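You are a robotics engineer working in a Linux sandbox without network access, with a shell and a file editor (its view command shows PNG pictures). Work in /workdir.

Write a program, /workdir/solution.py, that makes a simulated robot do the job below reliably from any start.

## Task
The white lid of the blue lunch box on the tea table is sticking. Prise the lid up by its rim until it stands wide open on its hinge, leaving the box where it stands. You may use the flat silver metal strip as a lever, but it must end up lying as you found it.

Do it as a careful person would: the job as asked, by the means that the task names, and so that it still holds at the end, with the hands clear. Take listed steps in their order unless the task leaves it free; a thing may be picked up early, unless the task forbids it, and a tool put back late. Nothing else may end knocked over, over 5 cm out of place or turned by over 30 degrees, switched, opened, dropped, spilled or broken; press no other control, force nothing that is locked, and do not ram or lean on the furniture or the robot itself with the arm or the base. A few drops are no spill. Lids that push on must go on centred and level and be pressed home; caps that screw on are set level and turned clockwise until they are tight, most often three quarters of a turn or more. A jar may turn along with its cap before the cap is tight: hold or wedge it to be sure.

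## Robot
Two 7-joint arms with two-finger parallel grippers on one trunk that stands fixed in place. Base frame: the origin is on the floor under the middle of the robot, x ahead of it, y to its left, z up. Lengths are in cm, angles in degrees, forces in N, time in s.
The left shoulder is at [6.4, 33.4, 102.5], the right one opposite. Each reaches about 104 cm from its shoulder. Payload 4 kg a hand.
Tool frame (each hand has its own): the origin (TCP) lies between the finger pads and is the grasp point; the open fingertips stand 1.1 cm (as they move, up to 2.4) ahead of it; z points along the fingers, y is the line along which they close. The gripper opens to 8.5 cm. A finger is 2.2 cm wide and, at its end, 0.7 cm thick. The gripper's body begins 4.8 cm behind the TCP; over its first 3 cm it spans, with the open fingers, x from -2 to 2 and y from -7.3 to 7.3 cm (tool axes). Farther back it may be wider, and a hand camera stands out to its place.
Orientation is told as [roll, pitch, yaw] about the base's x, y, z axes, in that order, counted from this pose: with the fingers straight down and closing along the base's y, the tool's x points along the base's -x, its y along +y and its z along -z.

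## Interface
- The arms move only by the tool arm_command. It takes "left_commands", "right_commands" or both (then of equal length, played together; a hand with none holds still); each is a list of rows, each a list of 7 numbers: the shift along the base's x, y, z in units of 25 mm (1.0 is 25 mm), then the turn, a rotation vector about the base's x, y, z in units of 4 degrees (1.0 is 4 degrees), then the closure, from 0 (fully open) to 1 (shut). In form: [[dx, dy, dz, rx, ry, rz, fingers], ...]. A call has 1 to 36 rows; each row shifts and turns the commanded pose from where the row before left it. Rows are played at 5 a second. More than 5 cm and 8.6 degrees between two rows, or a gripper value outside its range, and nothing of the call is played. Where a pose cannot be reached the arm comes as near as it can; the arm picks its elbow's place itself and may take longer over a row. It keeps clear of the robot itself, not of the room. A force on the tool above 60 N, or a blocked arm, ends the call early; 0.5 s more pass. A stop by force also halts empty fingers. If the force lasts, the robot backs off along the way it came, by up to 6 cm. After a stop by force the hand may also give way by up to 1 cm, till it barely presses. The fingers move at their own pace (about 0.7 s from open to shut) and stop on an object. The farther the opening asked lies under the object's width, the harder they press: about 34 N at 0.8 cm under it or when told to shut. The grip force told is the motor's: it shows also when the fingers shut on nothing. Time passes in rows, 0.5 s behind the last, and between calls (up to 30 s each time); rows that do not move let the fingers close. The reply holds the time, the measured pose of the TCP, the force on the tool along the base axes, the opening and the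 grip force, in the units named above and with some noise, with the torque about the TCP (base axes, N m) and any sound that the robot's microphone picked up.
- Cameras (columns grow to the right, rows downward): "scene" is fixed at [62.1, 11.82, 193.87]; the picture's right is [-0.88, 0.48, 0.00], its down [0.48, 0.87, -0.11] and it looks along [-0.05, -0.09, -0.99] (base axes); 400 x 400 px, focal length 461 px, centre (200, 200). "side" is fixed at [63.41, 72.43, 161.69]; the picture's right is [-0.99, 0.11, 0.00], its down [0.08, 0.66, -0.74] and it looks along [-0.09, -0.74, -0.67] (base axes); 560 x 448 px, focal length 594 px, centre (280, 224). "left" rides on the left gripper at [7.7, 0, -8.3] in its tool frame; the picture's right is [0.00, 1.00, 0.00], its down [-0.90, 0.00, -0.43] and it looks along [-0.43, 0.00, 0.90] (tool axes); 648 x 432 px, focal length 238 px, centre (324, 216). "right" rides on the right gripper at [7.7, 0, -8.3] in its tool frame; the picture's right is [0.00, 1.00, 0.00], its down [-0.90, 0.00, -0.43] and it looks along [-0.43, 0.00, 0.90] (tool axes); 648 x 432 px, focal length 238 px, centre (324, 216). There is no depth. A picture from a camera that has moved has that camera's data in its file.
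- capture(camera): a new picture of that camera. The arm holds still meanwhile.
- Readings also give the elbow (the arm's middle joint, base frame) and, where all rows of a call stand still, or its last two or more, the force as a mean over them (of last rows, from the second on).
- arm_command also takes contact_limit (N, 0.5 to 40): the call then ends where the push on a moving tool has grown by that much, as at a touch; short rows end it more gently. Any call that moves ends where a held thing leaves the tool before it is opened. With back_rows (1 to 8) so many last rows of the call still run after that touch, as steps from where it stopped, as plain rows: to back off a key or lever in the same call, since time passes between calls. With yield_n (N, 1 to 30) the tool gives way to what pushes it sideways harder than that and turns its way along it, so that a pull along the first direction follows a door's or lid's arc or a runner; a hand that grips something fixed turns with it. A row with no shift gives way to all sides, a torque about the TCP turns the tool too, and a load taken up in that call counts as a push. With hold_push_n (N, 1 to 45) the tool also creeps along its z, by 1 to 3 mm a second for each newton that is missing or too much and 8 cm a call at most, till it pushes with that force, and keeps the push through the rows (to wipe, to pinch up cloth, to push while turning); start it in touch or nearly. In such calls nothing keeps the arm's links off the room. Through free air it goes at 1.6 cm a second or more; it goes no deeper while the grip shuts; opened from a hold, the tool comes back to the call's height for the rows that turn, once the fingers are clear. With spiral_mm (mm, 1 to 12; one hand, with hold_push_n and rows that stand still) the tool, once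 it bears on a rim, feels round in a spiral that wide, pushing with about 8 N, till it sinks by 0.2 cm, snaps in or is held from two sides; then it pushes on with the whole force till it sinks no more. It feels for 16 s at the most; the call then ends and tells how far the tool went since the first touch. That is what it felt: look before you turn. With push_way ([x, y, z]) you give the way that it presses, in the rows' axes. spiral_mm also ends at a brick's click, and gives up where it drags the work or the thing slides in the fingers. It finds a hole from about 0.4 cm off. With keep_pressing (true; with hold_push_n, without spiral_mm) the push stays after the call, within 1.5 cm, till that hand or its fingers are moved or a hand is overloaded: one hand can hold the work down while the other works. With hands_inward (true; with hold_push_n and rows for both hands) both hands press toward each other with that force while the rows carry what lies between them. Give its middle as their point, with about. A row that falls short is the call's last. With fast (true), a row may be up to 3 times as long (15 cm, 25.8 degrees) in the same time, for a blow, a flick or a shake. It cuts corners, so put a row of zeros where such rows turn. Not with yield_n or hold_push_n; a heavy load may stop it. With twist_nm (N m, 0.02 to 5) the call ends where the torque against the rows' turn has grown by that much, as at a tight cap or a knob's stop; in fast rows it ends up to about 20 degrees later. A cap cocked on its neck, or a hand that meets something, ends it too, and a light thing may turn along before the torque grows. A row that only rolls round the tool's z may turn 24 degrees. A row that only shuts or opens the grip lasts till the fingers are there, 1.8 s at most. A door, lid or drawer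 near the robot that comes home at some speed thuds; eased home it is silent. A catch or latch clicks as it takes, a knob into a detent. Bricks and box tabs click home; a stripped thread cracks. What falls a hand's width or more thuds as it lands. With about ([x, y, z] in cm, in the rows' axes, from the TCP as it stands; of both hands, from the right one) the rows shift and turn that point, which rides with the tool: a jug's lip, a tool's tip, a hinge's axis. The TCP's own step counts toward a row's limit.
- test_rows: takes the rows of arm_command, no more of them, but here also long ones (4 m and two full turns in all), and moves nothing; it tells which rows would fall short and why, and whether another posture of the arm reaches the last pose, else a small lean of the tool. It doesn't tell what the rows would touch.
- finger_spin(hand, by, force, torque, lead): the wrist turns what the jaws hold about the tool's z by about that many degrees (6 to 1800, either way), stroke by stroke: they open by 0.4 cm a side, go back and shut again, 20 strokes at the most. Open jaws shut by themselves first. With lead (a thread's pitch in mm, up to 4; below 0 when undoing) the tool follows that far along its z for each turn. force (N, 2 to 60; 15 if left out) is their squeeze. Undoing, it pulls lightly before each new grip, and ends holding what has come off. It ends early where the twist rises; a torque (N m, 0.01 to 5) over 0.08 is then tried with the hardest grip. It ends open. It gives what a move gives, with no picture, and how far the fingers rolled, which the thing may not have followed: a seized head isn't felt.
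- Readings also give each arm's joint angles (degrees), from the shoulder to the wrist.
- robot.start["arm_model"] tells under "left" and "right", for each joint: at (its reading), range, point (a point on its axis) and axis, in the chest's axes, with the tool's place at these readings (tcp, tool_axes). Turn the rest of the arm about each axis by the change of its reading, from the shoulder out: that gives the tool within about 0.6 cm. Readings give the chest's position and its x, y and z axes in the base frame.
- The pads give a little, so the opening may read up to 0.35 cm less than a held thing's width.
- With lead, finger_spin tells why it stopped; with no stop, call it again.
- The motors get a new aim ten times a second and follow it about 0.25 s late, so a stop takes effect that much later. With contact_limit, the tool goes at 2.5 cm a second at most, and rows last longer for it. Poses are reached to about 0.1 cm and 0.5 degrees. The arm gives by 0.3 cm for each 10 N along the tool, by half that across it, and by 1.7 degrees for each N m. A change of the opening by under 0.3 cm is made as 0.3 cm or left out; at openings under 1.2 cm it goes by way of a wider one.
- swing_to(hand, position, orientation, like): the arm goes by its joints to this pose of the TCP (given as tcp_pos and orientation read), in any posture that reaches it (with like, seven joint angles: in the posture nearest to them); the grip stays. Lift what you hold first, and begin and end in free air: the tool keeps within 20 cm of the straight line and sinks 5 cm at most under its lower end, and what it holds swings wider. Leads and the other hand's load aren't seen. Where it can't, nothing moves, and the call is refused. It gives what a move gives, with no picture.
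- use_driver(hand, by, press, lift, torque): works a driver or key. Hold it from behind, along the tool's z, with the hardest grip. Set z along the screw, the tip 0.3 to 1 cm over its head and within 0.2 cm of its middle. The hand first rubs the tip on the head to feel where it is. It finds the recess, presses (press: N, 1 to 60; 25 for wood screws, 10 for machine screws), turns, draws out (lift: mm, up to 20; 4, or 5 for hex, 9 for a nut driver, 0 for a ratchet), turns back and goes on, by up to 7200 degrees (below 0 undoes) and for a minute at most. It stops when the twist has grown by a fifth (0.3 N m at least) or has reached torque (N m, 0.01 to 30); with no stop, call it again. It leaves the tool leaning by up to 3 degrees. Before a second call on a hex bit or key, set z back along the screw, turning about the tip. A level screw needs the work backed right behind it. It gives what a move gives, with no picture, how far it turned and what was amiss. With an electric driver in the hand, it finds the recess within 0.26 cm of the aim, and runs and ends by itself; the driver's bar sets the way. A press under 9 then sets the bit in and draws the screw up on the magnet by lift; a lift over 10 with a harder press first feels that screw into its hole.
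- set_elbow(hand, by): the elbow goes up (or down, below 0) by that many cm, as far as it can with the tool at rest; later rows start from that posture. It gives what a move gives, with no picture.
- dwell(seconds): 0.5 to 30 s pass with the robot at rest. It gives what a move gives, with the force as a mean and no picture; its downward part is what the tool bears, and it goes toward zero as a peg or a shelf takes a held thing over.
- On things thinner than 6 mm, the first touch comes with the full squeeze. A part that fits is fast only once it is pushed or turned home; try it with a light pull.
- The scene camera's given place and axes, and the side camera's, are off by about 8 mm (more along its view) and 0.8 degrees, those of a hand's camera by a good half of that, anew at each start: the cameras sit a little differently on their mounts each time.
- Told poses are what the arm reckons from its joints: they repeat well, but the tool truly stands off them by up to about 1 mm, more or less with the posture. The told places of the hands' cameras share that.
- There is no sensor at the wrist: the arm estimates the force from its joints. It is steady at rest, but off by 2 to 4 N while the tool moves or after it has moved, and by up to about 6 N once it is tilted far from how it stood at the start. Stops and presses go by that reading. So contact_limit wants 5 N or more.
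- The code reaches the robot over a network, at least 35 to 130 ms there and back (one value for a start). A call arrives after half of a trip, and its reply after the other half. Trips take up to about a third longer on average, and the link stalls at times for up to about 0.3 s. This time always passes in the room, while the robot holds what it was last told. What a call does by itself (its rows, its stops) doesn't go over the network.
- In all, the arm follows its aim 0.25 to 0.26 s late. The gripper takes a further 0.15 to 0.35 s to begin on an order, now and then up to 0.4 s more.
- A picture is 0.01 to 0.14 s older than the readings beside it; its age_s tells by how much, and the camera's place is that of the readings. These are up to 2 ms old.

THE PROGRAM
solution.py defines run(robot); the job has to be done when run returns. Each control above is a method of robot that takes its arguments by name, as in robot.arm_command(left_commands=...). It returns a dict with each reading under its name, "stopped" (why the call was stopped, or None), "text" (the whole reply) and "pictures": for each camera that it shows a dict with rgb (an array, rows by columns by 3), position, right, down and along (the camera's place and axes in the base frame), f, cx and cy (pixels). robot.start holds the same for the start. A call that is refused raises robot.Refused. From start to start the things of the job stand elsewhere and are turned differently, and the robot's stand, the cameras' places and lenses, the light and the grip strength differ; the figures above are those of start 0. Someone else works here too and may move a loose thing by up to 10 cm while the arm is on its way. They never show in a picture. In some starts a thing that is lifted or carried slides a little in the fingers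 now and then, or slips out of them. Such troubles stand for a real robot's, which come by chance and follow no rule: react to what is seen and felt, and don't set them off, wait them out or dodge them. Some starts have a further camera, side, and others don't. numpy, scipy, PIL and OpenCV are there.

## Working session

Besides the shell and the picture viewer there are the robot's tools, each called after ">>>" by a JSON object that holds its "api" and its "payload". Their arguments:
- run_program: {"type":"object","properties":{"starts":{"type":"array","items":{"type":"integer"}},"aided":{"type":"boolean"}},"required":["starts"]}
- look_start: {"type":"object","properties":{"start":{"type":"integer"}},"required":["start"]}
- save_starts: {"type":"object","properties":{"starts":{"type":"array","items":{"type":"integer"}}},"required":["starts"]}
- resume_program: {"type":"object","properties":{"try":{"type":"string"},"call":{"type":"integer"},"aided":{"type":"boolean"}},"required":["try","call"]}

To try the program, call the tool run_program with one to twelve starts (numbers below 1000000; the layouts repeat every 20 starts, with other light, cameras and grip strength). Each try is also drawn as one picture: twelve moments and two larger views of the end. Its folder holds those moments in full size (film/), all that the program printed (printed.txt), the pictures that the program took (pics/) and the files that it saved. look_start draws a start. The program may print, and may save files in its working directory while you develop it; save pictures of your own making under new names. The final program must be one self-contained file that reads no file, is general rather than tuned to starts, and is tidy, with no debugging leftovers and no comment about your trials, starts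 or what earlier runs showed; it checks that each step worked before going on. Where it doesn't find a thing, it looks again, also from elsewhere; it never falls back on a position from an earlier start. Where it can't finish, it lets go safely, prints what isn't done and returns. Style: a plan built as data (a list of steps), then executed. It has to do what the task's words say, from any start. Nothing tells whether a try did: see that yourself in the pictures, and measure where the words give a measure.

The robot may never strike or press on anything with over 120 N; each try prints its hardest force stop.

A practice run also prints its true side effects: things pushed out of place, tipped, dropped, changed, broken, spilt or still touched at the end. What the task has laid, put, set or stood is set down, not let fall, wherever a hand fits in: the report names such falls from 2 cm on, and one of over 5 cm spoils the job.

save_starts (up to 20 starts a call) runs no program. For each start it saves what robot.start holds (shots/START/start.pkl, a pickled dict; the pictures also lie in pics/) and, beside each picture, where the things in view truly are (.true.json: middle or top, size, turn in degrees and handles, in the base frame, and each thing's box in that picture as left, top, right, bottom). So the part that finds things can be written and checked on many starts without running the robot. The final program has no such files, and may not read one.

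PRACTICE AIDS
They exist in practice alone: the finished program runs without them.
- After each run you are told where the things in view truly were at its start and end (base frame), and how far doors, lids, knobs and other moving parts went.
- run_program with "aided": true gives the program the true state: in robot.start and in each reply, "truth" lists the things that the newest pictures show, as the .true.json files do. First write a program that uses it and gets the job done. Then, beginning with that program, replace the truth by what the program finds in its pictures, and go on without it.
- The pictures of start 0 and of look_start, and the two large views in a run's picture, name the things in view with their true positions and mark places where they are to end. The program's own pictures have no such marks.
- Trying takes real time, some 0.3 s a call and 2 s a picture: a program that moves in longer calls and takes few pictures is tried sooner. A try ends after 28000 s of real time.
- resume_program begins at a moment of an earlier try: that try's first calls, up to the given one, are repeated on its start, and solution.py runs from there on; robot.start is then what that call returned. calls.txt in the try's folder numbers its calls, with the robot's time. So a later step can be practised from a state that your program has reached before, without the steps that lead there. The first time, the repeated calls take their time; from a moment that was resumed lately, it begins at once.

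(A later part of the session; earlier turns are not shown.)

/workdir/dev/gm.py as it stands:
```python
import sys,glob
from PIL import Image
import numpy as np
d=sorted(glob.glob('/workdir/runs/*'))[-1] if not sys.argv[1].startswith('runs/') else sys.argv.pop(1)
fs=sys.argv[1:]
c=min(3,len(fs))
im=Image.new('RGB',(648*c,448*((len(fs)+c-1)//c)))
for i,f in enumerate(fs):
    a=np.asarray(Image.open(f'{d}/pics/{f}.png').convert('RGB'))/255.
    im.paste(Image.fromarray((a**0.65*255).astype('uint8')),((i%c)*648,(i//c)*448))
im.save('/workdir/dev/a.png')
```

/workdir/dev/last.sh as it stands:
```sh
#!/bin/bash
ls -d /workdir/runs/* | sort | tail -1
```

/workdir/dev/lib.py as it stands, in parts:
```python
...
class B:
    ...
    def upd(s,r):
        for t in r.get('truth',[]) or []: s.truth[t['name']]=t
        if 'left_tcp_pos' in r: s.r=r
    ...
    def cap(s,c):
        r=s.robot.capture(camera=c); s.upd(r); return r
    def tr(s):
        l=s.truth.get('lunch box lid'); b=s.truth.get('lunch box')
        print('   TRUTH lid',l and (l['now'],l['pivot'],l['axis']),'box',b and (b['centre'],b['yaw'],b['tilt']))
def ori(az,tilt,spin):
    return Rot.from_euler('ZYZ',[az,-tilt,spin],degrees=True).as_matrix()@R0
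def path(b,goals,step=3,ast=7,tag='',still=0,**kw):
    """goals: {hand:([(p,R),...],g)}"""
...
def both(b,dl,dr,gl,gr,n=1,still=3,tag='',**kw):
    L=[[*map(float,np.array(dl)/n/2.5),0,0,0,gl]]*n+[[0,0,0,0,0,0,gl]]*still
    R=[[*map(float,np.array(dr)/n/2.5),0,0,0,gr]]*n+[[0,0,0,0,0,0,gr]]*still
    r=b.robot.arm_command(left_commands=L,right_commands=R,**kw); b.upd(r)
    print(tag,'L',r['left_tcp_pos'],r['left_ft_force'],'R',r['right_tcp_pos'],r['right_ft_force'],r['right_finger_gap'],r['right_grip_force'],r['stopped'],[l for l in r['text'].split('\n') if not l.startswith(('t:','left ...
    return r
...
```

>>> {"api": "run_program", "payload": {"starts": [0,2,4,8,12,14,15,20,28,34], "aided": true}}

```text
start 0: the program ran to its end; ended at 42 s after 24 calls; force stops 0; side effects: lunch box was pushed out of place; lunch box is still touched; picture: runs/016_start0/film.png
truly, at the start (base frame, cm): lunch box lid middle [68.8, 6.0, 93.2], turned to -0.0 degrees (shut 0.0, open 120.0); short track offcut middle [84.9, 15.3, 88.6], turned 84.0 degrees; microwave door middle [62.6, -36.4, 102.1], turned to 0.0 degrees (shut 0.0, open 100.0)
truly, at the end (base frame, cm): lunch box lid middle [69.1, -9.5, 93.5], turned to 2.9 degrees (shut 0.0, open 120.0); short track offcut middle [84.9, 15.3, 88.6], turned 84.0 degrees; lunch box middle [69.2, -9.5, 90.4], turned -90.0 degrees; microwave door middle [62.6, -36.4, 102.1], turned to 0.0 degrees (shut 0.0, open 100.0); vacuum flask middle [95.7, -9.3, 100.6], turned 0.0 degrees; microwave cord middle [96.8, -18.7, 89.3]; microwave plug middle [102.0, -11.0, 94.5], turned -90.0 degrees; flask cup middle [95.7, -9.3, 111.2], turned 0.0 degrees; mug middle [81.8, -30.0, 119.7], turned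 0.0 degrees; kettle switch middle [61.1, 46.3, 91.8], turned to 0.0 degrees (shut 0.0, open 14.0)
truly, parts that move: lunch box lid turns from 0 (shut) to 120 (open) degrees: -0 at the start, -0 to 9 on the way, 2.9 at the end; microwave door turns from 0 (shut) to 100 (open) degrees: 0 at the start, 0 to 0 on the way, 0 at the end; kettle switch turns from 0 (shut) to 14 (open) degrees: 0 at the start, 0 to 0 on the way, 0 at the end; kettle lid turns from 0 (shut) to 82 (open) degrees: -0 at the start, -0 to -0 on the way, -0 at the end; microwave turntable turns from 0 (shut) to 90 (open) degrees: 0 at the start, 0 to 0 on the way, 0 at the end
grip 27.2 T [np.float64(1.9), np.float64(5.5), np.float64(8.1), np.float64(9.5), np.float64(9.8), np.float64(10.0), np.float64(-4.5)]
   TRUTH lid (3.2, [75.6, -9.5, 92.9], [0.0, 1.0, 0.0]) box ([69.2, -9.5, 90.4], -90.0, 0)
   TRUTH lid (9.0, [75.6, -9.5, 92.9], [0.0, 1.0, 0.0]) box ([69.2, -9.5, 90.4], -90.0, 0)
   TRUTH lid (2.9, [75.6, -9.5, 92.8], [0.0, 1.0, 0.0]) box ([69.2, -9.5, 90.4], -90.0, 0)

start 2: the program ran to its end; ended at 49 s after 32 calls; force stops 0; side effects: lunch box was pushed out of place; lunch box is still touched; picture: runs/016_start2/film.png
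truly, at the start (base frame, cm): lunch box lid middle [73.8, 1.0, 93.2], turned to -0.0 degrees (shut 0.0, open 120.0); short track offcut middle [94.7, 32.0, 88.6], turned 104.0 degrees; kettle switch middle [66.1, 41.3, 91.8], turned to 0.0 degrees (shut 0.0, open 14.0); kettle lid middle [75.9, 46.5, 109.5], turned to -0.0 degrees (shut 0.0, open 82.0)
truly, at the end (base frame, cm): lunch box lid middle [74.6, -14.5, 93.5], turned to 2.6 degrees (shut 0.0, open 120.0); short track offcut middle [94.7, 32.0, 88.6], turned 104.0 degrees; lunch box middle [74.8, -14.5, 90.4], turned -90.0 degrees; microwave door middle [67.6, -41.4, 102.1], turned to 0.0 degrees (shut 0.0, open 100.0); vacuum flask middle [100.7, -14.3, 100.6], turned 0.0 degrees; microwave cord middle [101.8, -23.7, 89.3]; microwave plug middle [107.0, -16.0, 94.5], turned -90.0 degrees; flask cup middle [100.7, -14.3, 111.2], turned 0.0 degrees; mug middle [86.8, -35.0, 119.7], turned 0.0 degrees; kettle switch middle [66.1, 41.3, 91.8], turned to 0.0 degrees (shut 0.0, open 14.0)
truly, parts that move: lunch box lid turns from 0 (shut) to 120 (open) degrees: -0 at the start, -0 to 15.8 on the way, 2.6 at the end; kettle switch turns from 0 (shut) to 14 (open) degrees: 0 at the start, 0 to 0 on the way, 0 at the end; kettle lid turns from 0 (shut) to 82 (open) degrees: -0 at the start, -0 to -0 on the way, -0 at the end; microwave door turns from 0 (shut) to 100 (open) degrees: 0 at the start, 0 to 0 on the way, 0 at the end; microwave turntable turns from 0 (shut) to 90 (open) degrees: 0 at the start, 0 to 0 on the way, 0 at the end
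grip 15.6 T [np.float64(4.4), np.float64(7.2), np.float64(7.3), np.float64(8.0), np.float64(8.5), np.float64(8.6), np.float64(9.5), np.float64(10.1), np.float64(10.9), np.float64(5.5), np.float64(6.9), np.float64(8.0), np.float64(8.1), np.float64(9.2), np.float64(5.2)]
   TRUTH lid (0.1, [81.3, -14.5, 92.8], [0.0, 1.0, 0.0]) box ([74.8, -14.5, 90.7], -90.0, 2)
   TRUTH lid (14.9, [81.2, -14.5, 92.9], [0.0, 1.0, 0.0]) box ([74.8, -14.5, 90.4], -90.0, 0)
   TRUTH lid (2.6, [81.2, -14.5, 92.9], [0.0, 1.0, 0.0]) box ([74.8, -14.5, 90.4], -90.0, 0)

start 4: the program ran to its end; ended at 44 s after 25 calls; force stops 1, the hardest at 60 N; side effects: lunch box was pushed out of place; lunch box is still touched; picture: runs/016_start4/film.png
truly, at the start (base frame, cm): lunch box lid middle [73.8, 1.0, 93.2], turned to -0.0 degrees (shut 0.0, open 120.0); short track offcut middle [88.4, 26.5, 88.6], turned 4.0 degrees; microwave door middle [67.6, -41.4, 102.1], turned to 0.0 degrees (shut 0.0, open 100.0)
truly, at the end (base frame, cm): lunch box lid middle [74.7, -14.5, 94.0], turned to 7.4 degrees (shut 0.0, open 120.0); short track offcut middle [88.4, 26.5, 88.6], turned 4.0 degrees; lunch box middle [74.8, -14.5, 90.4], turned -90.0 degrees; microwave door middle [67.6, -41.4, 102.1], turned to 0.0 degrees (shut 0.0, open 100.0); vacuum flask middle [100.7, -14.3, 100.6], turned 0.0 degrees; microwave cord middle [101.8, -23.7, 89.3]; flask cup middle [100.7, -14.3, 111.2], turned 0.0 degrees; mug middle [86.8, -35.0, 119.7], turned 0.0 degrees; kettle switch middle [66.1, 41.3, 91.8], turned to 0.0 degrees (shut 0.0, open 14.0)
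truly, parts that move: lunch box lid turns from 0 (shut) to 120 (open) degrees: -0 at the start, -0 to 10.1 on the way, 7.4 at the end; microwave door turns from 0 (shut) to 100 (open) degrees: 0 at the start, 0 to 0 on the way, 0 at the end; kettle switch turns from 0 (shut) to 14 (open) degrees: 0 at the start, 0 to 0 on the way, 0 at the end; kettle lid turns from 0 (shut) to 82 (open) degrees: -0 at the start, -0 to -0 on the way, -0 at the end; microwave turntable turns from 0 (shut) to 90 (open) degrees: 0 at the start, 0 to 0 on the way, 0 at the end
['stops so far: 1, the hardest at 60 N', 'stopped in row 3 (left hand): the force on the tool passed its limit at 60 N (the readings are from after the stop); the commanded pose is now the measured one']
grip 25.7 T [np.float64(3.5), np.float64(6.9), np.float64(9.2), np.float64(9.5), np.float64(10.1), np.float64(10.8), np.float64(11.9), np.float64(-2.3)]
   TRUTH lid (4.9, [81.2, -14.5, 92.8], [0.0, 1.0, 0.0]) box ([74.8, -14.5, 90.4], -90.0, 0)
   TRUTH lid (10.1, [81.2, -14.5, 92.8], [0.0, 1.0, 0.0]) box ([74.8, -14.5, 90.4], -90.0, 0)
   TRUTH lid (7.4, [81.2, -14.5, 92.8], [0.0, 1.0, 0.0]) box ([74.8, -14.5, 90.4], -90.0, 0)

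start 8: the program ran to its end; ended at 55 s after 33 calls; force stops 0; side effects: lunch box was pushed out of place; lunch box is still touched; picture: runs/016_start8/film.png
truly, at the start (base frame, cm): lunch box lid middle [68.8, 6.0, 93.2], turned to -0.0 degrees (shut 0.0, open 120.0); short track offcut middle [87.2, 9.5, 88.6], turned -86.0 degrees; microwave door middle [62.6, -36.4, 102.1], turned to 0.0 degrees (shut 0.0, open 100.0)
truly, at the end (base frame, cm): lunch box lid middle [68.9, -9.3, 93.9], turned to 2.6 degrees (shut 0.0, open 120.0); short track offcut middle [87.2, 9.5, 88.6], turned -86.0 degrees; lunch box middle [69.0, -9.4, 90.8], turned -90.0 degrees; microwave door middle [62.6, -36.4, 102.1], turned to 0.0 degrees (shut 0.0, open 100.0); vacuum flask middle [95.7, -9.3, 100.6], turned 0.0 degrees; microwave cord middle [96.8, -18.7, 89.3]; microwave plug middle [102.0, -11.0, 94.5], turned -90.0 degrees; flask cup middle [95.7, -9.3, 111.2], turned 0.0 degrees; mug middle [81.8, -30.0, 119.7], turned 0.0 degrees; kettle switch middle [61.1, 46.3, 91.8], turned to 0.0 degrees (shut 0.0, open 14.0)
truly, parts that move: lunch box lid turns from 0 (shut) to 120 (open) degrees: -0 at the start, -0 to 10.8 on the way, 2.6 at the end; microwave door turns from 0 (shut) to 100 (open) degrees: 0 at the start, 0 to 0 on the way, 0 at the end; kettle switch turns from 0 (shut) to 14 (open) degrees: 0 at the start, 0 to 0 on the way, 0 at the end; kettle lid turns from 0 (shut) to 82 (open) degrees: -0 at the start, -0 to -0 on the way, -0 at the end; microwave turntable turns from 0 (shut) to 90 (open) degrees: 0 at the start, 0 to 0 on the way, 0 at the end
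grip 31.2 T [np.float64(2.5), np.float64(3.4), np.float64(5.7), np.float64(9.0), np.float64(9.7), np.float64(12.0), np.float64(12.0), np.float64(12.8), np.float64(12.6), np.float64(12.6), np.float64(13.1), np.float64(13.6), np.float64(13.9), np.float64(14.3), np.float64(14.0), np.float64(6.4)]
   TRUTH lid (0.1, [75.8, -9.5, 92.8], [0.0, 1.0, 0.0]) box ([69.2, -9.5, 91.0], -90.0, 5)
   TRUTH lid (10.8, [75.4, -9.3, 93.2], [0.0, 1.0, -0.04]) box ([69.0, -9.4, 90.8], -90.0, 2)
   TRUTH lid (2.6, [75.5, -9.3, 93.2], [0.0, 1.0, -0.04]) box ([69.0, -9.4, 90.8], -90.0, 2)

start 12: the program ran to its end; ended at 46 s after 29 calls; force stops 1, the hardest at 60 N; side effects: lunch box was pushed out of place; lunch box is still touched; picture: runs/016_start12/film.png
truly, at the start (base frame, cm): lunch box lid middle [73.8, 1.0, 93.2], turned to -0.0 degrees (shut 0.0, open 120.0); short track offcut middle [99.0, 32.4, 88.6], turned -55.0 degrees; microwave door middle [67.6, -41.4, 102.1], turned to 0.0 degrees (shut 0.0, open 100.0)
truly, at the end (base frame, cm): lunch box lid middle [74.6, -14.5, 94.4], turned to 10.6 degrees (shut 0.0, open 120.0); short track offcut middle [99.0, 32.4, 88.6], turned -55.0 degrees; lunch box middle [74.6, -14.5, 90.4], turned -90.0 degrees; microwave door middle [67.6, -41.4, 102.1], turned to 0.0 degrees (shut 0.0, open 100.0); vacuum flask middle [100.7, -14.3, 100.6], turned 0.0 degrees; microwave cord middle [101.8, -23.7, 89.3]; flask cup middle [100.7, -14.3, 111.2], turned 0.0 degrees; mug middle [86.8, -35.0, 119.7], turned 0.0 degrees; kettle switch middle [66.1, 41.3, 91.8], turned to 0.0 degrees (shut 0.0, open 14.0)
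truly, parts that move: lunch box lid turns from 0 (shut) to 120 (open) degrees: -0 at the start, -0 to 13 on the way, 10.6 at the end; microwave door turns from 0 (shut) to 100 (open) degrees: 0 at the start, 0 to 0 on the way, 0 at the end; kettle switch turns from 0 (shut) to 14 (open) degrees: 0 at the start, 0 to 0 on the way, 0 at the end; kettle lid turns from 0 (shut) to 82 (open) degrees: -0 at the start, -0 to -0 on the way, -0 at the end; microwave turntable turns from 0 (shut) to 90 (open) degrees: 0 at the start, 0 to 0 on the way, 0 at the end
['stops so far: 1, the hardest at 60 N', 'stopped in row 3 (left hand): the force on the tool passed its limit at 60 N (the readings are from after the stop); the commanded pose is now the measured one']
grip 35.0 T [np.float64(3.0), np.float64(6.3), np.float64(8.8), np.float64(9.9), np.float64(9.7), np.float64(11.8), np.float64(12.4), np.float64(13.0), np.float64(13.3), np.float64(16.1), np.float64(16.0), np.float64(2.0)]
   TRUTH lid (7.7, [81.1, -14.5, 92.8], [0.0, 1.0, 0.0]) box ([74.7, -14.5, 90.4], -90.0, 0)
   TRUTH lid (12.9, [81.0, -14.5, 92.8], [0.0, 1.0, 0.0]) box ([74.6, -14.5, 90.4], -90.0, 0)
   TRUTH lid (10.6, [81.0, -14.5, 92.8], [0.0, 1.0, 0.0]) box ([74.6, -14.5, 90.4], -90.0, 0)

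start 14: the program ran to its end; ended at 78 s after 57 calls; force stops 0; side effects: lunch box was pushed out of place; lunch box is still touched; lunch box lid does not stay where it was left; picture: runs/016_start14/film.png
truly, at the start (base frame, cm): lunch box lid middle [68.8, 6.0, 93.2], turned to -0.0 degrees (shut 0.0, open 120.0); short track offcut middle [95.1, 10.0, 88.6], turned 26.0 degrees; microwave door middle [62.6, -36.4, 102.1], turned to 0.0 degrees (shut 0.0, open 100.0)
truly, at the end (base frame, cm): lunch box lid middle [69.3, -9.5, 95.2], turned to 18.4 degrees (shut 0.0, open 120.0); short track offcut middle [95.1, 10.0, 88.6], turned 26.0 degrees; lunch box middle [69.1, -9.5, 90.4], turned -90.0 degrees; microwave door middle [62.6, -36.4, 102.1], turned to 0.0 degrees (shut 0.0, open 100.0); vacuum flask middle [95.7, -9.3, 100.6], turned 0.0 degrees; microwave cord middle [96.8, -18.7, 89.3]; microwave plug middle [102.0, -11.0, 94.5], turned -90.0 degrees; flask cup middle [95.7, -9.3, 111.2], turned 0.0 degrees; microwave turntable middle [79.1, -37.2, 92.8], turned to 0.0 degrees (shut 0.0, open 90.0); mug middle [81.8, -30.0, 119.7], turned 0.0 degrees; kettle switch middle [61.1, 46.3, 91.8], turned to 0.0 degrees (shut 0.0, open 14.0)
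truly, parts that move: lunch box lid turns from 0 (shut) to 120 (open) degrees: -0 at the start, -0 to 19.8 on the way, 18.4 at the end; microwave door turns from 0 (shut) to 100 (open) degrees: 0 at the start, 0 to 0 on the way, 0 at the end; kettle switch turns from 0 (shut) to 14 (open) degrees: 0 at the start, 0 to 0 on the way, 0 at the end; kettle lid turns from 0 (shut) to 82 (open) degrees: -0 at the start, -0 to -0 on the way, -0 at the end; microwave turntable turns from 0 (shut) to 90 (open) degrees: 0 at the start, 0 to 0 on the way, 0 at the end
grip 16.4 T [np.float64(0.7), np.float64(2.1), np.float64(3.7), np.float64(5.2), np.float64(-2.5), np.float64(-1.7), np.float64(-1.6), np.float64(-1.1), np.float64(-1.8), np.float64(-1.2), np.float64(-1.2), np.float64(-0.4), np.float64(-0.4), np.float64(-1.5), np.float64(-1.6), np.float64(-0.5), np.float64(-0.7), np.float64(-0.9), np.float64(-0.5), np.float64(-0.9), np.float64(-1.1), np.float64(-0.6), np.float64(-0.9), np.float64(-0.1), np.float64(-0.8), np.float64(-0.7), np.float64(-0.8), np.float64(-1.0), np.float64(-0.9), np.float64(-0.9), np.float64(-1.2), np.float64(-1.3), np.float64(-0.1), np.float64(0.5), np.float64(0.1), np.float64(-0.2), np.float64(0.1), np.float64(-0.1), np.float64(-0.1), np.float64(-0.4)]
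   TRUTH lid (15.7, [75.5, -9.5, 92.8], [0.0, 1.0, 0.0]) box ([69.1, -9.5, 90.4], -90.0, 0)
   TRUTH lid (19.8, [75.5, -9.5, 92.8], [0.0, 1.0, 0.0]) box ([69.1, -9.5, 90.4], -90.0, 0)
   TRUTH lid (18.4, [75.5, -9.5, 92.8], [0.0, 1.0, 0.0]) box ([69.1, -9.5, 90.4], -90.0, 0)

start 15: the program ran to its end; ended at 82 s after 57 calls; force stops 0; side effects: lunch box was pushed out of place; lunch box is still touched; lunch box lid does not stay where it was left; picture: runs/016_start15/film.png
truly, at the start (base frame, cm): lunch box lid middle [68.8, 1.0, 93.2], turned to -0.0 degrees (shut 0.0, open 120.0); short track offcut middle [92.4, 31.5, 88.6], turned 8.0 degrees; microwave door middle [62.6, -41.4, 102.1], turned to 0.0 degrees (shut 0.0, open 100.0); kettle switch middle [61.1, 41.3, 91.8], turned to 0.0 degrees (shut 0.0, open 14.0)
truly, at the end (base frame, cm): lunch box lid middle [69.3, -14.5, 95.2], turned to 18.1 degrees (shut 0.0, open 120.0); short track offcut middle [92.4, 31.5, 88.6], turned 8.0 degrees; lunch box middle [69.0, -14.5, 90.4], turned -90.0 degrees; microwave door middle [62.6, -41.4, 102.1], turned to 0.0 degrees (shut 0.0, open 100.0); vacuum flask middle [95.7, -14.3, 100.6], turned 0.0 degrees; microwave cord middle [96.8, -23.7, 89.3]; microwave plug middle [102.0, -16.0, 94.5], turned -90.0 degrees; flask cup middle [95.7, -14.3, 111.2], turned 0.0 degrees; mug middle [81.8, -35.0, 119.7], turned 0.0 degrees; kettle switch middle [61.1, 41.3, 91.8], turned to 0.0 degrees (shut 0.0, open 14.0)
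truly, parts that move: lunch box lid turns from 0 (shut) to 120 (open) degrees: -0 at the start, -0 to 19.6 on the way, 18.1 at the end; microwave door turns from 0 (shut) to 100 (open) degrees: 0 at the start, 0 to 0 on the way, 0 at the end; kettle switch turns from 0 (shut) to 14 (open) degrees: 0 at the start, 0 to 0 on the way, 0 at the end; kettle lid turns from 0 (shut) to 82 (open) degrees: -0 at the start, -0 to -0 on the way, -0 at the end; microwave turntable turns from 0 (shut) to 90 (open) degrees: 0 at the start, 0 to 0 on the way, 0 at the end
grip 25.9 T [np.float64(4.5), np.float64(-2.9), np.float64(-2.3), np.float64(-2.6), np.float64(-2.8), np.float64(-3.0), np.float64(-2.5), np.float64(-3.2), np.float64(-3.0), np.float64(-3.1), np.float64(-3.2), np.float64(-2.6), np.float64(-2.4), np.float64(-3.0), np.float64(-3.0), np.float64(-2.7), np.float64(-2.9), np.float64(-3.4), np.float64(-3.6), np.float64(-3.3), np.float64(-2.6), np.float64(-2.9), np.float64(-2.9), np.float64(-3.0), np.float64(-3.0), np.float64(-2.7), np.float64(-2.2), np.float64(-2.1), np.float64(-2.2), np.float64(-2.0), np.float64(-2.4), np.float64(-2.4), np.float64(-2.8), np.float64(-2.0), np.float64(-2.0), np.float64(-2.0), np.float64(-1.8), np.float64(-2.2), np.float64(-2.1), np.float64(-2.1)]
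   TRUTH lid (15.2, [75.4, -14.5, 92.9], [0.0, 1.0, 0.0]) box ([69.0, -14.5, 90.4], -90.0, 0)
   TRUTH lid (19.6, [75.4, -14.5, 92.9], [0.0, 1.0, 0.0]) box ([69.0, -14.5, 90.4], -90.0, 0)
   TRUTH lid (18.1, [75.4, -14.5, 92.9], [0.0, 1.0, 0.0]) box ([69.0, -14.5, 90.4], -90.0, 0)

start 20: the program ran to its end; ended at 79 s after 57 calls; force stops 0; side effects: lunch box was pushed out of place; lunch box is still touched; lunch box lid does not stay where it was left; picture: runs/016_start20/film.png
truly, at the start (base frame, cm): lunch box lid middle [68.8, 6.0, 93.2], turned to -0.0 degrees (shut 0.0, open 120.0); short track offcut middle [84.9, 15.3, 88.6], turned 84.0 degrees; microwave door middle [62.6, -36.4, 102.1], turned to 0.0 degrees (shut 0.0, open 100.0); kettle switch middle [61.1, 46.3, 91.8], turned to 0.0 degrees (shut 0.0, open 14.0); kettle lid middle [70.9, 51.5, 109.5], turned to -0.0 degrees (shut 0.0, open 82.0)
truly, at the end (base frame, cm): lunch box lid middle [69.5, -9.5, 95.2], turned to 18.1 degrees (shut 0.0, open 120.0); short track offcut middle [84.9, 15.3, 88.6], turned 84.0 degrees; lunch box middle [69.2, -9.5, 90.4], turned -90.0 degrees; microwave door middle [62.6, -36.4, 102.1], turned to 0.0 degrees (shut 0.0, open 100.0); vacuum flask middle [95.7, -9.3, 100.6], turned 0.0 degrees; microwave cord middle [96.8, -18.7, 89.3]; microwave plug middle [102.0, -11.0, 94.5], turned -90.0 degrees; flask cup middle [95.7, -9.3, 111.2], turned 0.0 degrees; mug middle [81.8, -30.0, 119.7], turned 0.0 degrees
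truly, parts that move: lunch box lid turns from 0 (shut) to 120 (open) degrees: -0 at the start, -0 to 19.5 on the way, 18.1 at the end; microwave door turns from 0 (shut) to 100 (open) degrees: 0 at the start, 0 to 0 on the way, 0 at the end; kettle switch turns from 0 (shut) to 14 (open) degrees: 0 at the start, 0 to 0 on the way, 0 at the end; kettle lid turns from 0 (shut) to 82 (open) degrees: -0 at the start, -0 to -0 on the way, -0 at the end; microwave turntable turns from 0 (shut) to 90 (open) degrees: 0 at the start, 0 to 0 on the way, 0 at the end
grip 28.7 T [np.float64(0.8), np.float64(2.0), np.float64(3.2), np.float64(5.5), np.float64(-2.2), np.float64(-2.3), np.float64(-1.7), np.float64(-1.8), np.float64(-1.6), np.float64(-0.7), np.float64(-0.2), np.float64(-0.1), np.float64(-0.2), np.float64(-0.2), np.float64(-0.6), np.float64(-0.5), np.float64(-0.9), np.float64(-1.3), np.float64(-1.9), np.float64(-1.6), np.float64(-1.4), np.float64(-1.1), np.float64(-1.4), np.float64(-1.2), np.float64(-1.0), np.float64(-1.3), np.float64(-0.5), np.float64(-0.7), np.float64(-0.3), np.float64(-0.5), np.float64(-0.7), np.float64(-1.1), np.float64(-1.9), np.float64(-2.0), np.float64(-1.8), np.float64(-2.5), np.float64(-2.4), np.float64(-2.3), np.float64(-2.2), np.float64(-2.0)]
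   TRUTH lid (13.6, [75.6, -9.5, 92.8], [0.0, 1.0, 0.0]) box ([69.2, -9.5, 90.4], -90.0, 0)
   TRUTH lid (19.5, [75.6, -9.5, 92.8], [0.0, 1.0, 0.0]) box ([69.2, -9.5, 90.4], -90.0, 0)
   TRUTH lid (18.1, [75.6, -9.5, 92.8], [0.0, 1.0, 0.0]) box ([69.2, -9.5, 90.4], -90.0, 0)

start 28: the program ran to its end; ended at 39 s after 21 calls; force stops 0; side effects: lunch box was pushed out of place; lunch box is still touched; picture: runs/016_start28/film.png
truly, at the start (base frame, cm): lunch box lid middle [68.8, 6.0, 93.2], turned to -0.0 degrees (shut 0.0, open 120.0); short track offcut middle [87.2, 9.5, 88.6], turned -86.0 degrees; microwave door middle [62.6, -36.4, 102.1], turned to 0.0 degrees (shut 0.0, open 100.0)
truly, at the end (base frame, cm): lunch box lid middle [69.0, -9.5, 93.7], turned to 4.5 degrees (shut 0.0, open 120.0); short track offcut middle [87.2, 9.5, 88.6], turned -86.0 degrees; lunch box middle [69.1, -9.5, 90.4], turned -90.0 degrees; microwave door middle [62.6, -36.4, 102.1], turned to 0.0 degrees (shut 0.0, open 100.0); vacuum flask middle [95.7, -9.3, 100.6], turned 0.0 degrees; microwave cord middle [96.8, -18.7, 89.3]; flask cup middle [95.7, -9.3, 111.2], turned 0.0 degrees; mug middle [81.8, -30.0, 119.7], turned 0.0 degrees; kettle switch middle [61.1, 46.3, 91.8], turned to 0.0 degrees (shut 0.0, open 14.0)
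truly, parts that move: lunch box lid turns from 0 (shut) to 120 (open) degrees: -0 at the start, -0 to 7.9 on the way, 4.5 at the end; microwave door turns from 0 (shut) to 100 (open) degrees: 0 at the start, 0 to 0 on the way, 0 at the end; kettle switch turns from 0 (shut) to 14 (open) degrees: 0 at the start, 0 to 0 on the way, 0 at the end; microwave turntable turns from 0 (shut) to 90 (open) degrees: 0 at the start, 0 to 0 on the way, 0 at the end
grip 33.3 T [np.float64(4.3), np.float64(7.2), np.float64(7.4), np.float64(-4.0)]
   TRUTH lid (3.8, [75.5, -9.5, 92.8], [0.0, 1.0, 0.0]) box ([69.1, -9.5, 90.4], -90.0, 0)
   TRUTH lid (7.9, [75.5, -9.5, 92.8], [0.0, 1.0, 0.0]) box ([69.1, -9.5, 90.4], -90.0, 0)
   TRUTH lid (4.5, [75.5, -9.5, 92.8], [0.0, 1.0, 0.0]) box ([69.1, -9.5, 90.4], -90.0, 0)

start 34: the program ran to its end; ended at 40 s after 22 calls; force stops 0; side effects: lunch box was pushed out of place; lunch box is still touched; picture: runs/016_start34/film.png
truly, at the start (base frame, cm): lunch box lid middle [68.8, 6.0, 93.2], turned to -0.0 degrees (shut 0.0, open 120.0); short track offcut middle [95.1, 10.0, 88.6], turned 26.0 degrees; microwave door middle [62.6, -36.4, 102.1], turned to 0.0 degrees (shut 0.0, open 100.0)
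truly, at the end (base frame, cm): lunch box lid middle [68.9, -9.5, 93.6], turned to 4.3 degrees (shut 0.0, open 120.0); short track offcut middle [95.1, 10.0, 88.6], turned 26.0 degrees; lunch box middle [69.0, -9.5, 90.4], turned -90.0 degrees; microwave door middle [62.6, -36.4, 102.1], turned to 0.0 degrees (shut 0.0, open 100.0); vacuum flask middle [95.7, -9.3, 100.6], turned 0.0 degrees; microwave cord middle [96.8, -18.7, 89.3]; microwave plug middle [102.0, -11.0, 94.5], turned -90.0 degrees; flask cup middle [95.7, -9.3, 111.2], turned 0.0 degrees; mug middle [81.8, -30.0, 119.7], turned 0.0 degrees; kettle switch middle [61.1, 46.3, 91.8], turned to 0.0 degrees (shut 0.0, open 14.0)
truly, parts that move: lunch box lid turns from 0 (shut) to 120 (open) degrees: -0 at the start, -0 to 8.8 on the way, 4.3 at the end; microwave door turns from 0 (shut) to 100 (open) degrees: 0 at the start, 0 to 0 on the way, 0 at the end; kettle switch turns from 0 (shut) to 14 (open) degrees: 0 at the start, 0 to 0 on the way, 0 at the end; kettle lid turns from 0 (shut) to 82 (open) degrees: -0 at the start, -0 to -0 on the way, -0 at the end; microwave turntable turns from 0 (shut) to 90 (open) degrees: 0 at the start, 0 to 0 on the way, 0 at the end
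grip 17.2 T [np.float64(1.2), np.float64(3.9), np.float64(5.9), np.float64(8.5), np.float64(-4.6)]
   TRUTH lid (2.9, [75.4, -9.5, 92.9], [0.0, 1.0, 0.0]) box ([69.0, -9.5, 90.4], -90.0, 0)
   TRUTH lid (8.8, [75.4, -9.5, 92.9], [0.0, 1.0, 0.0]) box ([69.0, -9.5, 90.4], -90.0, 0)
   TRUTH lid (4.4, [75.4, -9.5, 92.9], [0.0, 1.0, 0.0]) box ([69.0, -9.5, 90.4], -90.0, 0)
```

```bash
cd /workdir; cat >> dev/lib.py <<'EOF'
def Rx(a): return Rot.from_euler('x',a,degrees=True).as_matrix()
def tip_pts(R):
    d=np.linspace(0,3.5,141)
    P=[[x,y,z-t] for (ax,ay,z) in ((1.1,.25,2.4),(.7,.7,2.2)) for x in(-ax,ax) for y in(-ay,ay) for t in d]
    return np.array(P)@R.T
EOF
cat > dev/e13.py <<'EOF'
def run(robot):
    b=B(robot)
    lid=b.truth['lunch box lid']; pv=np.array(lid['pivot']); O=np.array([pv[0]-12.6,pv[1],88.])
    RL=ori(-30,37,180); RR=ori(52,61,135)
    Yc=-0.7
    P=tip_pts(RL); zt=91.7-P[:,2].min()
    Q=P[P[:,2]+zt<93.3]; k=Q[Q[:,0].argmin()]
    PL=np.array([pv[0]+0.1-k[0],pv[1]+Yc-k[1],zt])
    P=tip_pts(RR); k=P[P[:,0].argmax()]
    S=P-k+[0,Yc,0]; U=S[(S[:,0]>-1.8)&(S[:,1]>-2.5)]; c=U[U[:,2].argmax()]
    h=5-0.2-c[2]; print('wall pt',k,'h',h,'tab contact',c)
    PR=O+[-0.2,Yc,h]-k
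    ab=c-[0,Yc,0]+k
    path(b,{'left':([([42,24,116],ori(0,15,90)),([50,22,112],ori(-20,40,179)),(PL+[0.8,0,8],RL)],1),'right':([([42,-20,116],ori(0,15,-90)),([48,-16,112],ori(10,40,-179)),(PR+[-5,0,8],RR)],1)})
    path(b,{'left':([(PL+[0.8,0,0],RL)],1),'right':([(PR+[-4,0,0],RR)],1)})
    path(b,{'left':([(PL,RL)],1),'right':([(PR,RR)],1)},step=1,still=3)
    b.cap('left');b.cap('right');b.cap('side');b.tr()
    for i in range(5):
        r=both(b,[-0.5,0,-0.15],[0.5,0,0],1,1,n=2,tag='sq')
        b.cap('right');b.tr()
        if r['stopped']: return
    for i in range(10):
        r=robot.arm_command(right_commands=[[0,0,0.06/2.5,-1/4,0,0,1]]*2+[[0,0,0,0,0,0,1]]*3,about=[float(v) for v in ab]); b.upd(r)
        print(i,'L',r['left_tcp_pos'],r['left_ft_force'],'R',r['right_tcp_pos'],r['right_ft_force'],r['right_wrist_torque'],r['stopped'],[l for l in r['text'].split('\n') if not l.startswith(('t:','left','right','chest'))])
        b.cap('right');b.tr()
        if b.truth['lunch box lid']['now']>1 or r['stopped']: break
    b.cap('left');b.cap('side')
EOF
cat dev/lib.py dev/e13.py > solution.py
```

```text
(no output)
```

>>> {"api": "run_program", "payload": {"starts": [12], "aided": true}}

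```text
start 12: the program ran to its end; ended at 35 s after 35 calls; force stops 0; side effects: lunch box is still touched; lunch box lid is still touched; picture: runs/017_start12/film.png
truly, at the start (base frame, cm): lunch box lid middle [73.8, 1.0, 93.2], turned to -0.0 degrees (shut 0.0, open 120.0); short track offcut middle [99.0, 32.4, 88.6], turned -55.0 degrees; microwave door middle [67.6, -41.4, 102.1], turned to 0.0 degrees (shut 0.0, open 100.0)
truly, at the end (base frame, cm): lunch box lid middle [73.2, 2.0, 93.2], turned to -0.0 degrees (shut 0.0, open 120.0); short track offcut middle [99.0, 32.4, 88.6], turned -55.0 degrees; lunch box middle [73.3, 2.0, 90.4], turned -93.0 degrees; vacuum flask middle [100.7, -14.3, 100.6], turned 0.0 degrees; flask cup middle [100.7, -14.3, 111.2], turned 0.0 degrees; microwave cord middle [101.8, -23.7, 89.3]; kettle switch middle [66.1, 41.3, 91.8], turned to 0.0 degrees (shut 0.0, open 14.0); microwave door middle [67.6, -41.4, 102.1], turned to 0.0 degrees (shut 0.0, open 100.0); kettle middle [75.8, 43.7, 99.4], turned -90.0 degrees; mug middle [86.8, -35.0, 119.7], turned 0.0 degrees
truly, parts that move: lunch box lid turns from 0 (shut) to 120 (open) degrees: -0 at the start, -0 to -0 on the way, -0 at the end; microwave door turns from 0 (shut) to 100 (open) degrees: 0 at the start, 0 to 0 on the way, 0 at the end; kettle switch turns from 0 (shut) to 14 (open) degrees: 0 at the start, 0 to 0 on the way, 0 at the end; kettle lid turns from 0 (shut) to 82 (open) degrees: -0 at the start, -0 to -0 on the way, -0 at the end; microwave turntable turns from 0 (shut) to 90 (open) degrees: 0 at the start, 0 to 0 on the way, 0 at the end
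2.2] 0.0 34.4 None []
   TRUTH lid (-0.0, [80.3, 1.4, 93.0], [0.01, 1.0, 0.0]) box ([73.9, 1.4, 90.5], -90.0, 1)
sq L [80.89, 0.87, 94.48] [21.2, 1.4, 2.0] R [65.54, -0.43, 91.67] [-18.4, 0.1, 3.2] 0.0 34.9 None []
   TRUTH lid (-0.0, [80.3, 1.6, 93.1], [0.01, 1.0, 0.0]) box ([73.9, 1.6, 90.5], -90.0, 1)
sq L [80.76, 1.05, 94.68] [28.2, 0.3, 3.9] R [65.49, -0.28, 91.65] [-26.4, -2.7, 4.1] 0.0 34.5 None []
   TRUTH lid (-0.0, [80.2, 1.7, 93.3], [0.01, 1.0, 0.0]) box ([73.9, 1.8, 90.6], -90.0, 2)
sq L [80.63, 1.26, 94.93] [33.6, -0.1, 4.3] R [65.48, -0.07, 91.62] [-30.1, -2.1, 5.8] 0.0 34.4 None []
   TRUTH lid (0.0, [80.1, 1.9, 93.5], [0.01, 1.0, 0.0]) box ([73.8, 2.0, 90.7], -90.0, 3)
0 L [80.6, 1.24, 94.9] [32.9, -0.4, 4.7] R [65.42, -0.02, 91.62] [-28.6, -2.4, 4.1] [0.08, 0.24, 0.63] None []
   TRUTH lid (0.0, [80.0, 1.9, 93.5], [0.01, 1.0, 0.0]) box ([73.8, 2.0, 90.7], -91.0, 3)
1 L [80.55, 1.17, 94.84] [32.3, -0.9, 4.4] R [65.39, 0.03, 91.63] [-29.7, 0.8, 2.6] [0.08, 0.0, 0.23] None []
   TRUTH lid (0.0, [80.0, 1.9, 93.5], [0.02, 1.0, 0.0]) box ([73.7, 2.0, 90.7], -91.0, 3)
2 L [80.48, 1.14, 94.72] [31.4, -0.4, 4.5] R [65.31, 0.1, 91.63] [-28.1, 2.2, 3.4] [0.09, 0.01, 0.2] None []
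   TRUTH lid (0.0, [79.9, 1.8, 93.3], [0.03, 1.0, 0.0]) box ([73.6, 2.0, 90.6], -92.0, 2)
3 L [80.37, 0.99, 94.62] [30.4, -0.4, 3.7] R [65.18, 0.15, 91.61] [-24.5, 2.1, 1.5] [0.17, 0.25, 0.53] None []
   TRUTH lid (0.0, [79.8, 1.7, 93.2], [0.04, 1.0, 0.0]) box ([73.5, 2.0, 90.6], -92.0, 2)
4 L [80.37, 1.0, 94.59] [30.8, -0.8, 3.3] R [65.17, 0.13, 91.58] [-26.5, 2.7, 1.9] [0.08, -0.03, 0.23] None []
   TRUTH lid (0.0, [79.9, 1.7, 93.2], [0.04, 1.0, 0.0]) box ([73.5, 2.0, 90.6], -92.0, 1)
5 L [80.3, 0.96, 94.51] [29.4, -1.2, 2.7] R [65.08, 0.1, 91.57] [-25.5, 3.4, 0.3] [0.13, 0.14, 0.4] None []
   TRUTH lid (0.0, [79.8, 1.6, 93.1], [0.05, 1.0, 0.0]) box ([73.4, 1.9, 90.5], -93.0, 1)
6 L [80.24, 0.95, 94.46] [27.2, -0.6, 2.4] R [65.02, 0.05, 91.58] [-23.7, 3.2, -1.3] [0.28, 0.16, 0.46] None []
   TRUTH lid (0.0, [79.7, 1.6, 93.0], [0.05, 1.0, 0.0]) box ([73.3, 1.9, 90.5], -93.0, 1)
7 L [80.28, 0.97, 94.5] [3.4, 0.9, -0.8] R [64.87, 0.06, 91.55] [0.8, 0.4, 0.6] [-0.07, 0.43, 0.22] stopped in row 5 (right hand): the arm was blocked; the commanded pose is now the measured one ['stops so far: 1', 'stopped in row 5 (right hand): the arm was blocked; the commanded pose is now the measured one']
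   TRUTH lid (-0.0, [79.7, 1.7, 92.8], [0.05, 1.0, 0.0]) box ([73.3, 2.0, 90.4], -93.0, 0)
```

```bash
cd /workdir; d=$(dev/last.sh); cut -c1-220 $d/printed.txt | head -44; ls $d/pics | grep png | tr '\n' ' '
```

```text
wall pt [ 2.22395545  1.29601524 -0.63786099] h 3.036346376322158 tab contact [-1.78848473 -2.41489016  1.76365362]
 t 9.1 left [81.86, 0.02, 102.34] [-0.2, 37.2, 149.8] F [2.2, 1.0, -3.1] gap 0.0 J [22.7, 51.1, 3.5, 42.3, -10.2, 50.1, 12.7] None []
 t 9.1 right [60.29, -1.1, 99.67] [-51.6, 38.2, 167.9] F [2.5, 0.5, -0.3] gap 0.0 J [-25.1, 47.0, -64.9, 112.7, -22.7, -12.8, 22.8] None []
 t 11.1 left [82.05, 0.16, 94.5] [0.3, 37.1, 150.1] F [0.1, 0.0, -1.4] gap 0.0 J [21.8, 53.8, 1.7, 51.1, -11.0, 38.8, 15.1] None []
 t 11.1 right [61.35, -0.92, 91.66] [-52.4, 38.2, 167.9] F [1.7, 1.7, 1.0] gap 0.0 J [-23.4, 61.0, -63.4, 113.8, -13.5, -21.8, 25.2] None []
 t 13.9 left [81.22, 0.26, 94.16] [0.0, 36.7, 149.9] F [1.9, 0.9, 0.1] gap 0.0 J [22.2, 52.8, 1.8, 53.6, -10.7, 37.6, 14.9] None []
 t 13.9 right [65.41, -1.07, 91.7] [-51.6, 38.2, 167.9] F [0.4, 1.2, -0.3] gap 0.0 J [-21.7, 60.7, -60.5, 106.3, -14.2, -15.5, 25.5] None []
   TRUTH lid (-0.0, [80.4, 1.0, 92.8], [0.0, 1.0, 0.0]) box ([74.0, 1.0, 90.4], -90.0, 0)
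sq L [81.05, 0.51, 94.15] [7.5, 0.3, -0.3] R [65.51, -0.88, 91.7] [-5.6, 1.1, 0.5] 0.0 35.1 None []
   TRUTH lid (-0.0, [80.3, 1.2, 92.9], [0.0, 1.0, 0.0]) box ([73.9, 1.2, 90.4], -90.0, 0)
sq L [80.97, 0.66, 94.37] [13.1, 0.4, -1.0] R [65.53, -0.63, 91.69] [-11.0, -0.4, 2.2] 0.0 34.4 None []
   TRUTH lid (-0.0, [80.3, 1.4, 93.0], [0.01, 1.0, 0.0]) box ([73.9, 1.4, 90.5], -90.0, 1)
sq L [80.89, 0.87, 94.48] [21.2, 1.4, 2.0] R [65.54, -0.43, 91.67] [-18.4, 0.1, 3.2] 0.0 34.9 None []
   TRUTH lid (-0.0, [80.3, 1.6, 93.1], [0.01, 1.0, 0.0]) box ([73.9, 1.6, 90.5], -90.0, 1)
sq L [80.76, 1.05, 94.68] [28.2, 0.3, 3.9] R [65.49, -0.28, 91.65] [-26.4, -2.7, 4.1] 0.0 34.5 None []
   TRUTH lid (-0.0, [80.2, 1.7, 93.3], [0.01, 1.0, 0.0]) box ([73.9, 1.8, 90.6], -90.0, 2)
sq L [80.63, 1.26, 94.93] [33.6, -0.1, 4.3] R [65.48, -0.07, 91.62] [-30.1, -2.1, 5.8] 0.0 34.4 None []
   TRUTH lid (0.0, [80.1, 1.9, 93.5], [0.01, 1.0, 0.0]) box ([73.8, 2.0, 90.7], -90.0, 3)
0 L [80.6, 1.24, 94.9] [32.9, -0.4, 4.7] R [65.42, -0.02, 91.62] [-28.6, -2.4, 4.1] [0.08, 0.24, 0.63] None []
   TRUTH lid (0.0, [80.0, 1.9, 93.5], [0.01, 1.0, 0.0]) box ([73.8, 2.0, 90.7], -91.0, 3)
1 L [80.55, 1.17, 94.84] [32.3, -0.9, 4.4] R [65.39, 0.03, 91.63] [-29.7, 0.8, 2.6] [0.08, 0.0, 0.23] None []
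   TRUTH lid (0.0, [80.0, 1.9, 93.5], [0.02, 1.0, 0.0]) box ([73.7, 2.0, 90.7], -91.0, 3)
2 L [80.48, 1.14, 94.72] [31.4, -0.4, 4.5] R [65.31, 0.1, 91.63] [-28.1, 2.2, 3.4] [0.09, 0.01, 0.2] None []
   TRUTH lid (0.0, [79.9, 1.8, 93.3], [0.03, 1.0, 0.0]) box ([73.6, 2.0, 90.6], -92.0, 2)
3 L [80.37, 0.99, 94.62] [30.4, -0.4, 3.7] R [65.18, 0.15, 91.61] [-24.5, 2.1, 1.5] [0.17, 0.25, 0.53] None []
   TRUTH lid (0.0, [79.8, 1.7, 93.2], [0.04, 1.0, 0.0]) box ([73.5, 2.0, 90.6], -92.0, 2)
4 L [80.37, 1.0, 94.59] [30.8, -0.8, 3.3] R [65.17, 0.13, 91.58] [-26.5, 2.7, 1.9] [0.08, -0.03, 0.23] None []
   TRUTH lid (0.0, [79.9, 1.7, 93.2], [0.04, 1.0, 0.0]) box ([73.5, 2.0, 90.6], -92.0, 1)
5 L [80.3, 0.96, 94.51] [29.4, -1.2, 2.7] R [65.08, 0.1, 91.57] [-25.5, 3.4, 0.3] [0.13, 0.14, 0.4] None []
   TRUTH lid (0.0, [79.8, 1.6, 93.1], [0.05, 1.0, 0.0]) box ([73.4, 1.9, 90.5], -93.0, 1)
6 L [80.24, 0.95, 94.46] [27.2, -0.6, 2.4] R [65.02, 0.05, 91.58] [-23.7, 3.2, -1.3] [0.28, 0.16, 0.46] None []
   TRUTH lid (0.0, [79.7, 1.6, 93.0], [0.05, 1.0, 0.0]) box ([73.3, 1.9, 90.5], -93.0, 1)
7 L [80.28, 0.97, 94.5] [3.4, 0.9, -0.8] R [64.87, 0.06, 91.55] [0.8, 0.4, 0.6] [-0.07, 0.43, 0.22] stopped in row 5 (right hand): the arm was blocked; the commanded pose is now the measured one ['stops so far: 1', 'stop
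   TRUTH lid (-0.0, [79.7, 1.7, 92.8], [0.05, 1.0, 0.0]) box ([73.3, 2.0, 90.4], -93.0, 0)
000_left.png 000_right.png 000_scene.png 000_side.png 007_left.png 008_right.png 009_side.png 011_right.png 013_right.png 015_right.png 018_right.png 020_right.png 022_right.png 024_right.png 027_right.png 029_right.png 031_right.png 033_right.png 036_right.png 038_right.png 039_left.png 040_side.png 
```

```bash
cd /workdir; python3 dev/gm.py runs/017_start12 007_left 008_right 009_side 020_right 036_right 040_side
```

```text
(no output)
```

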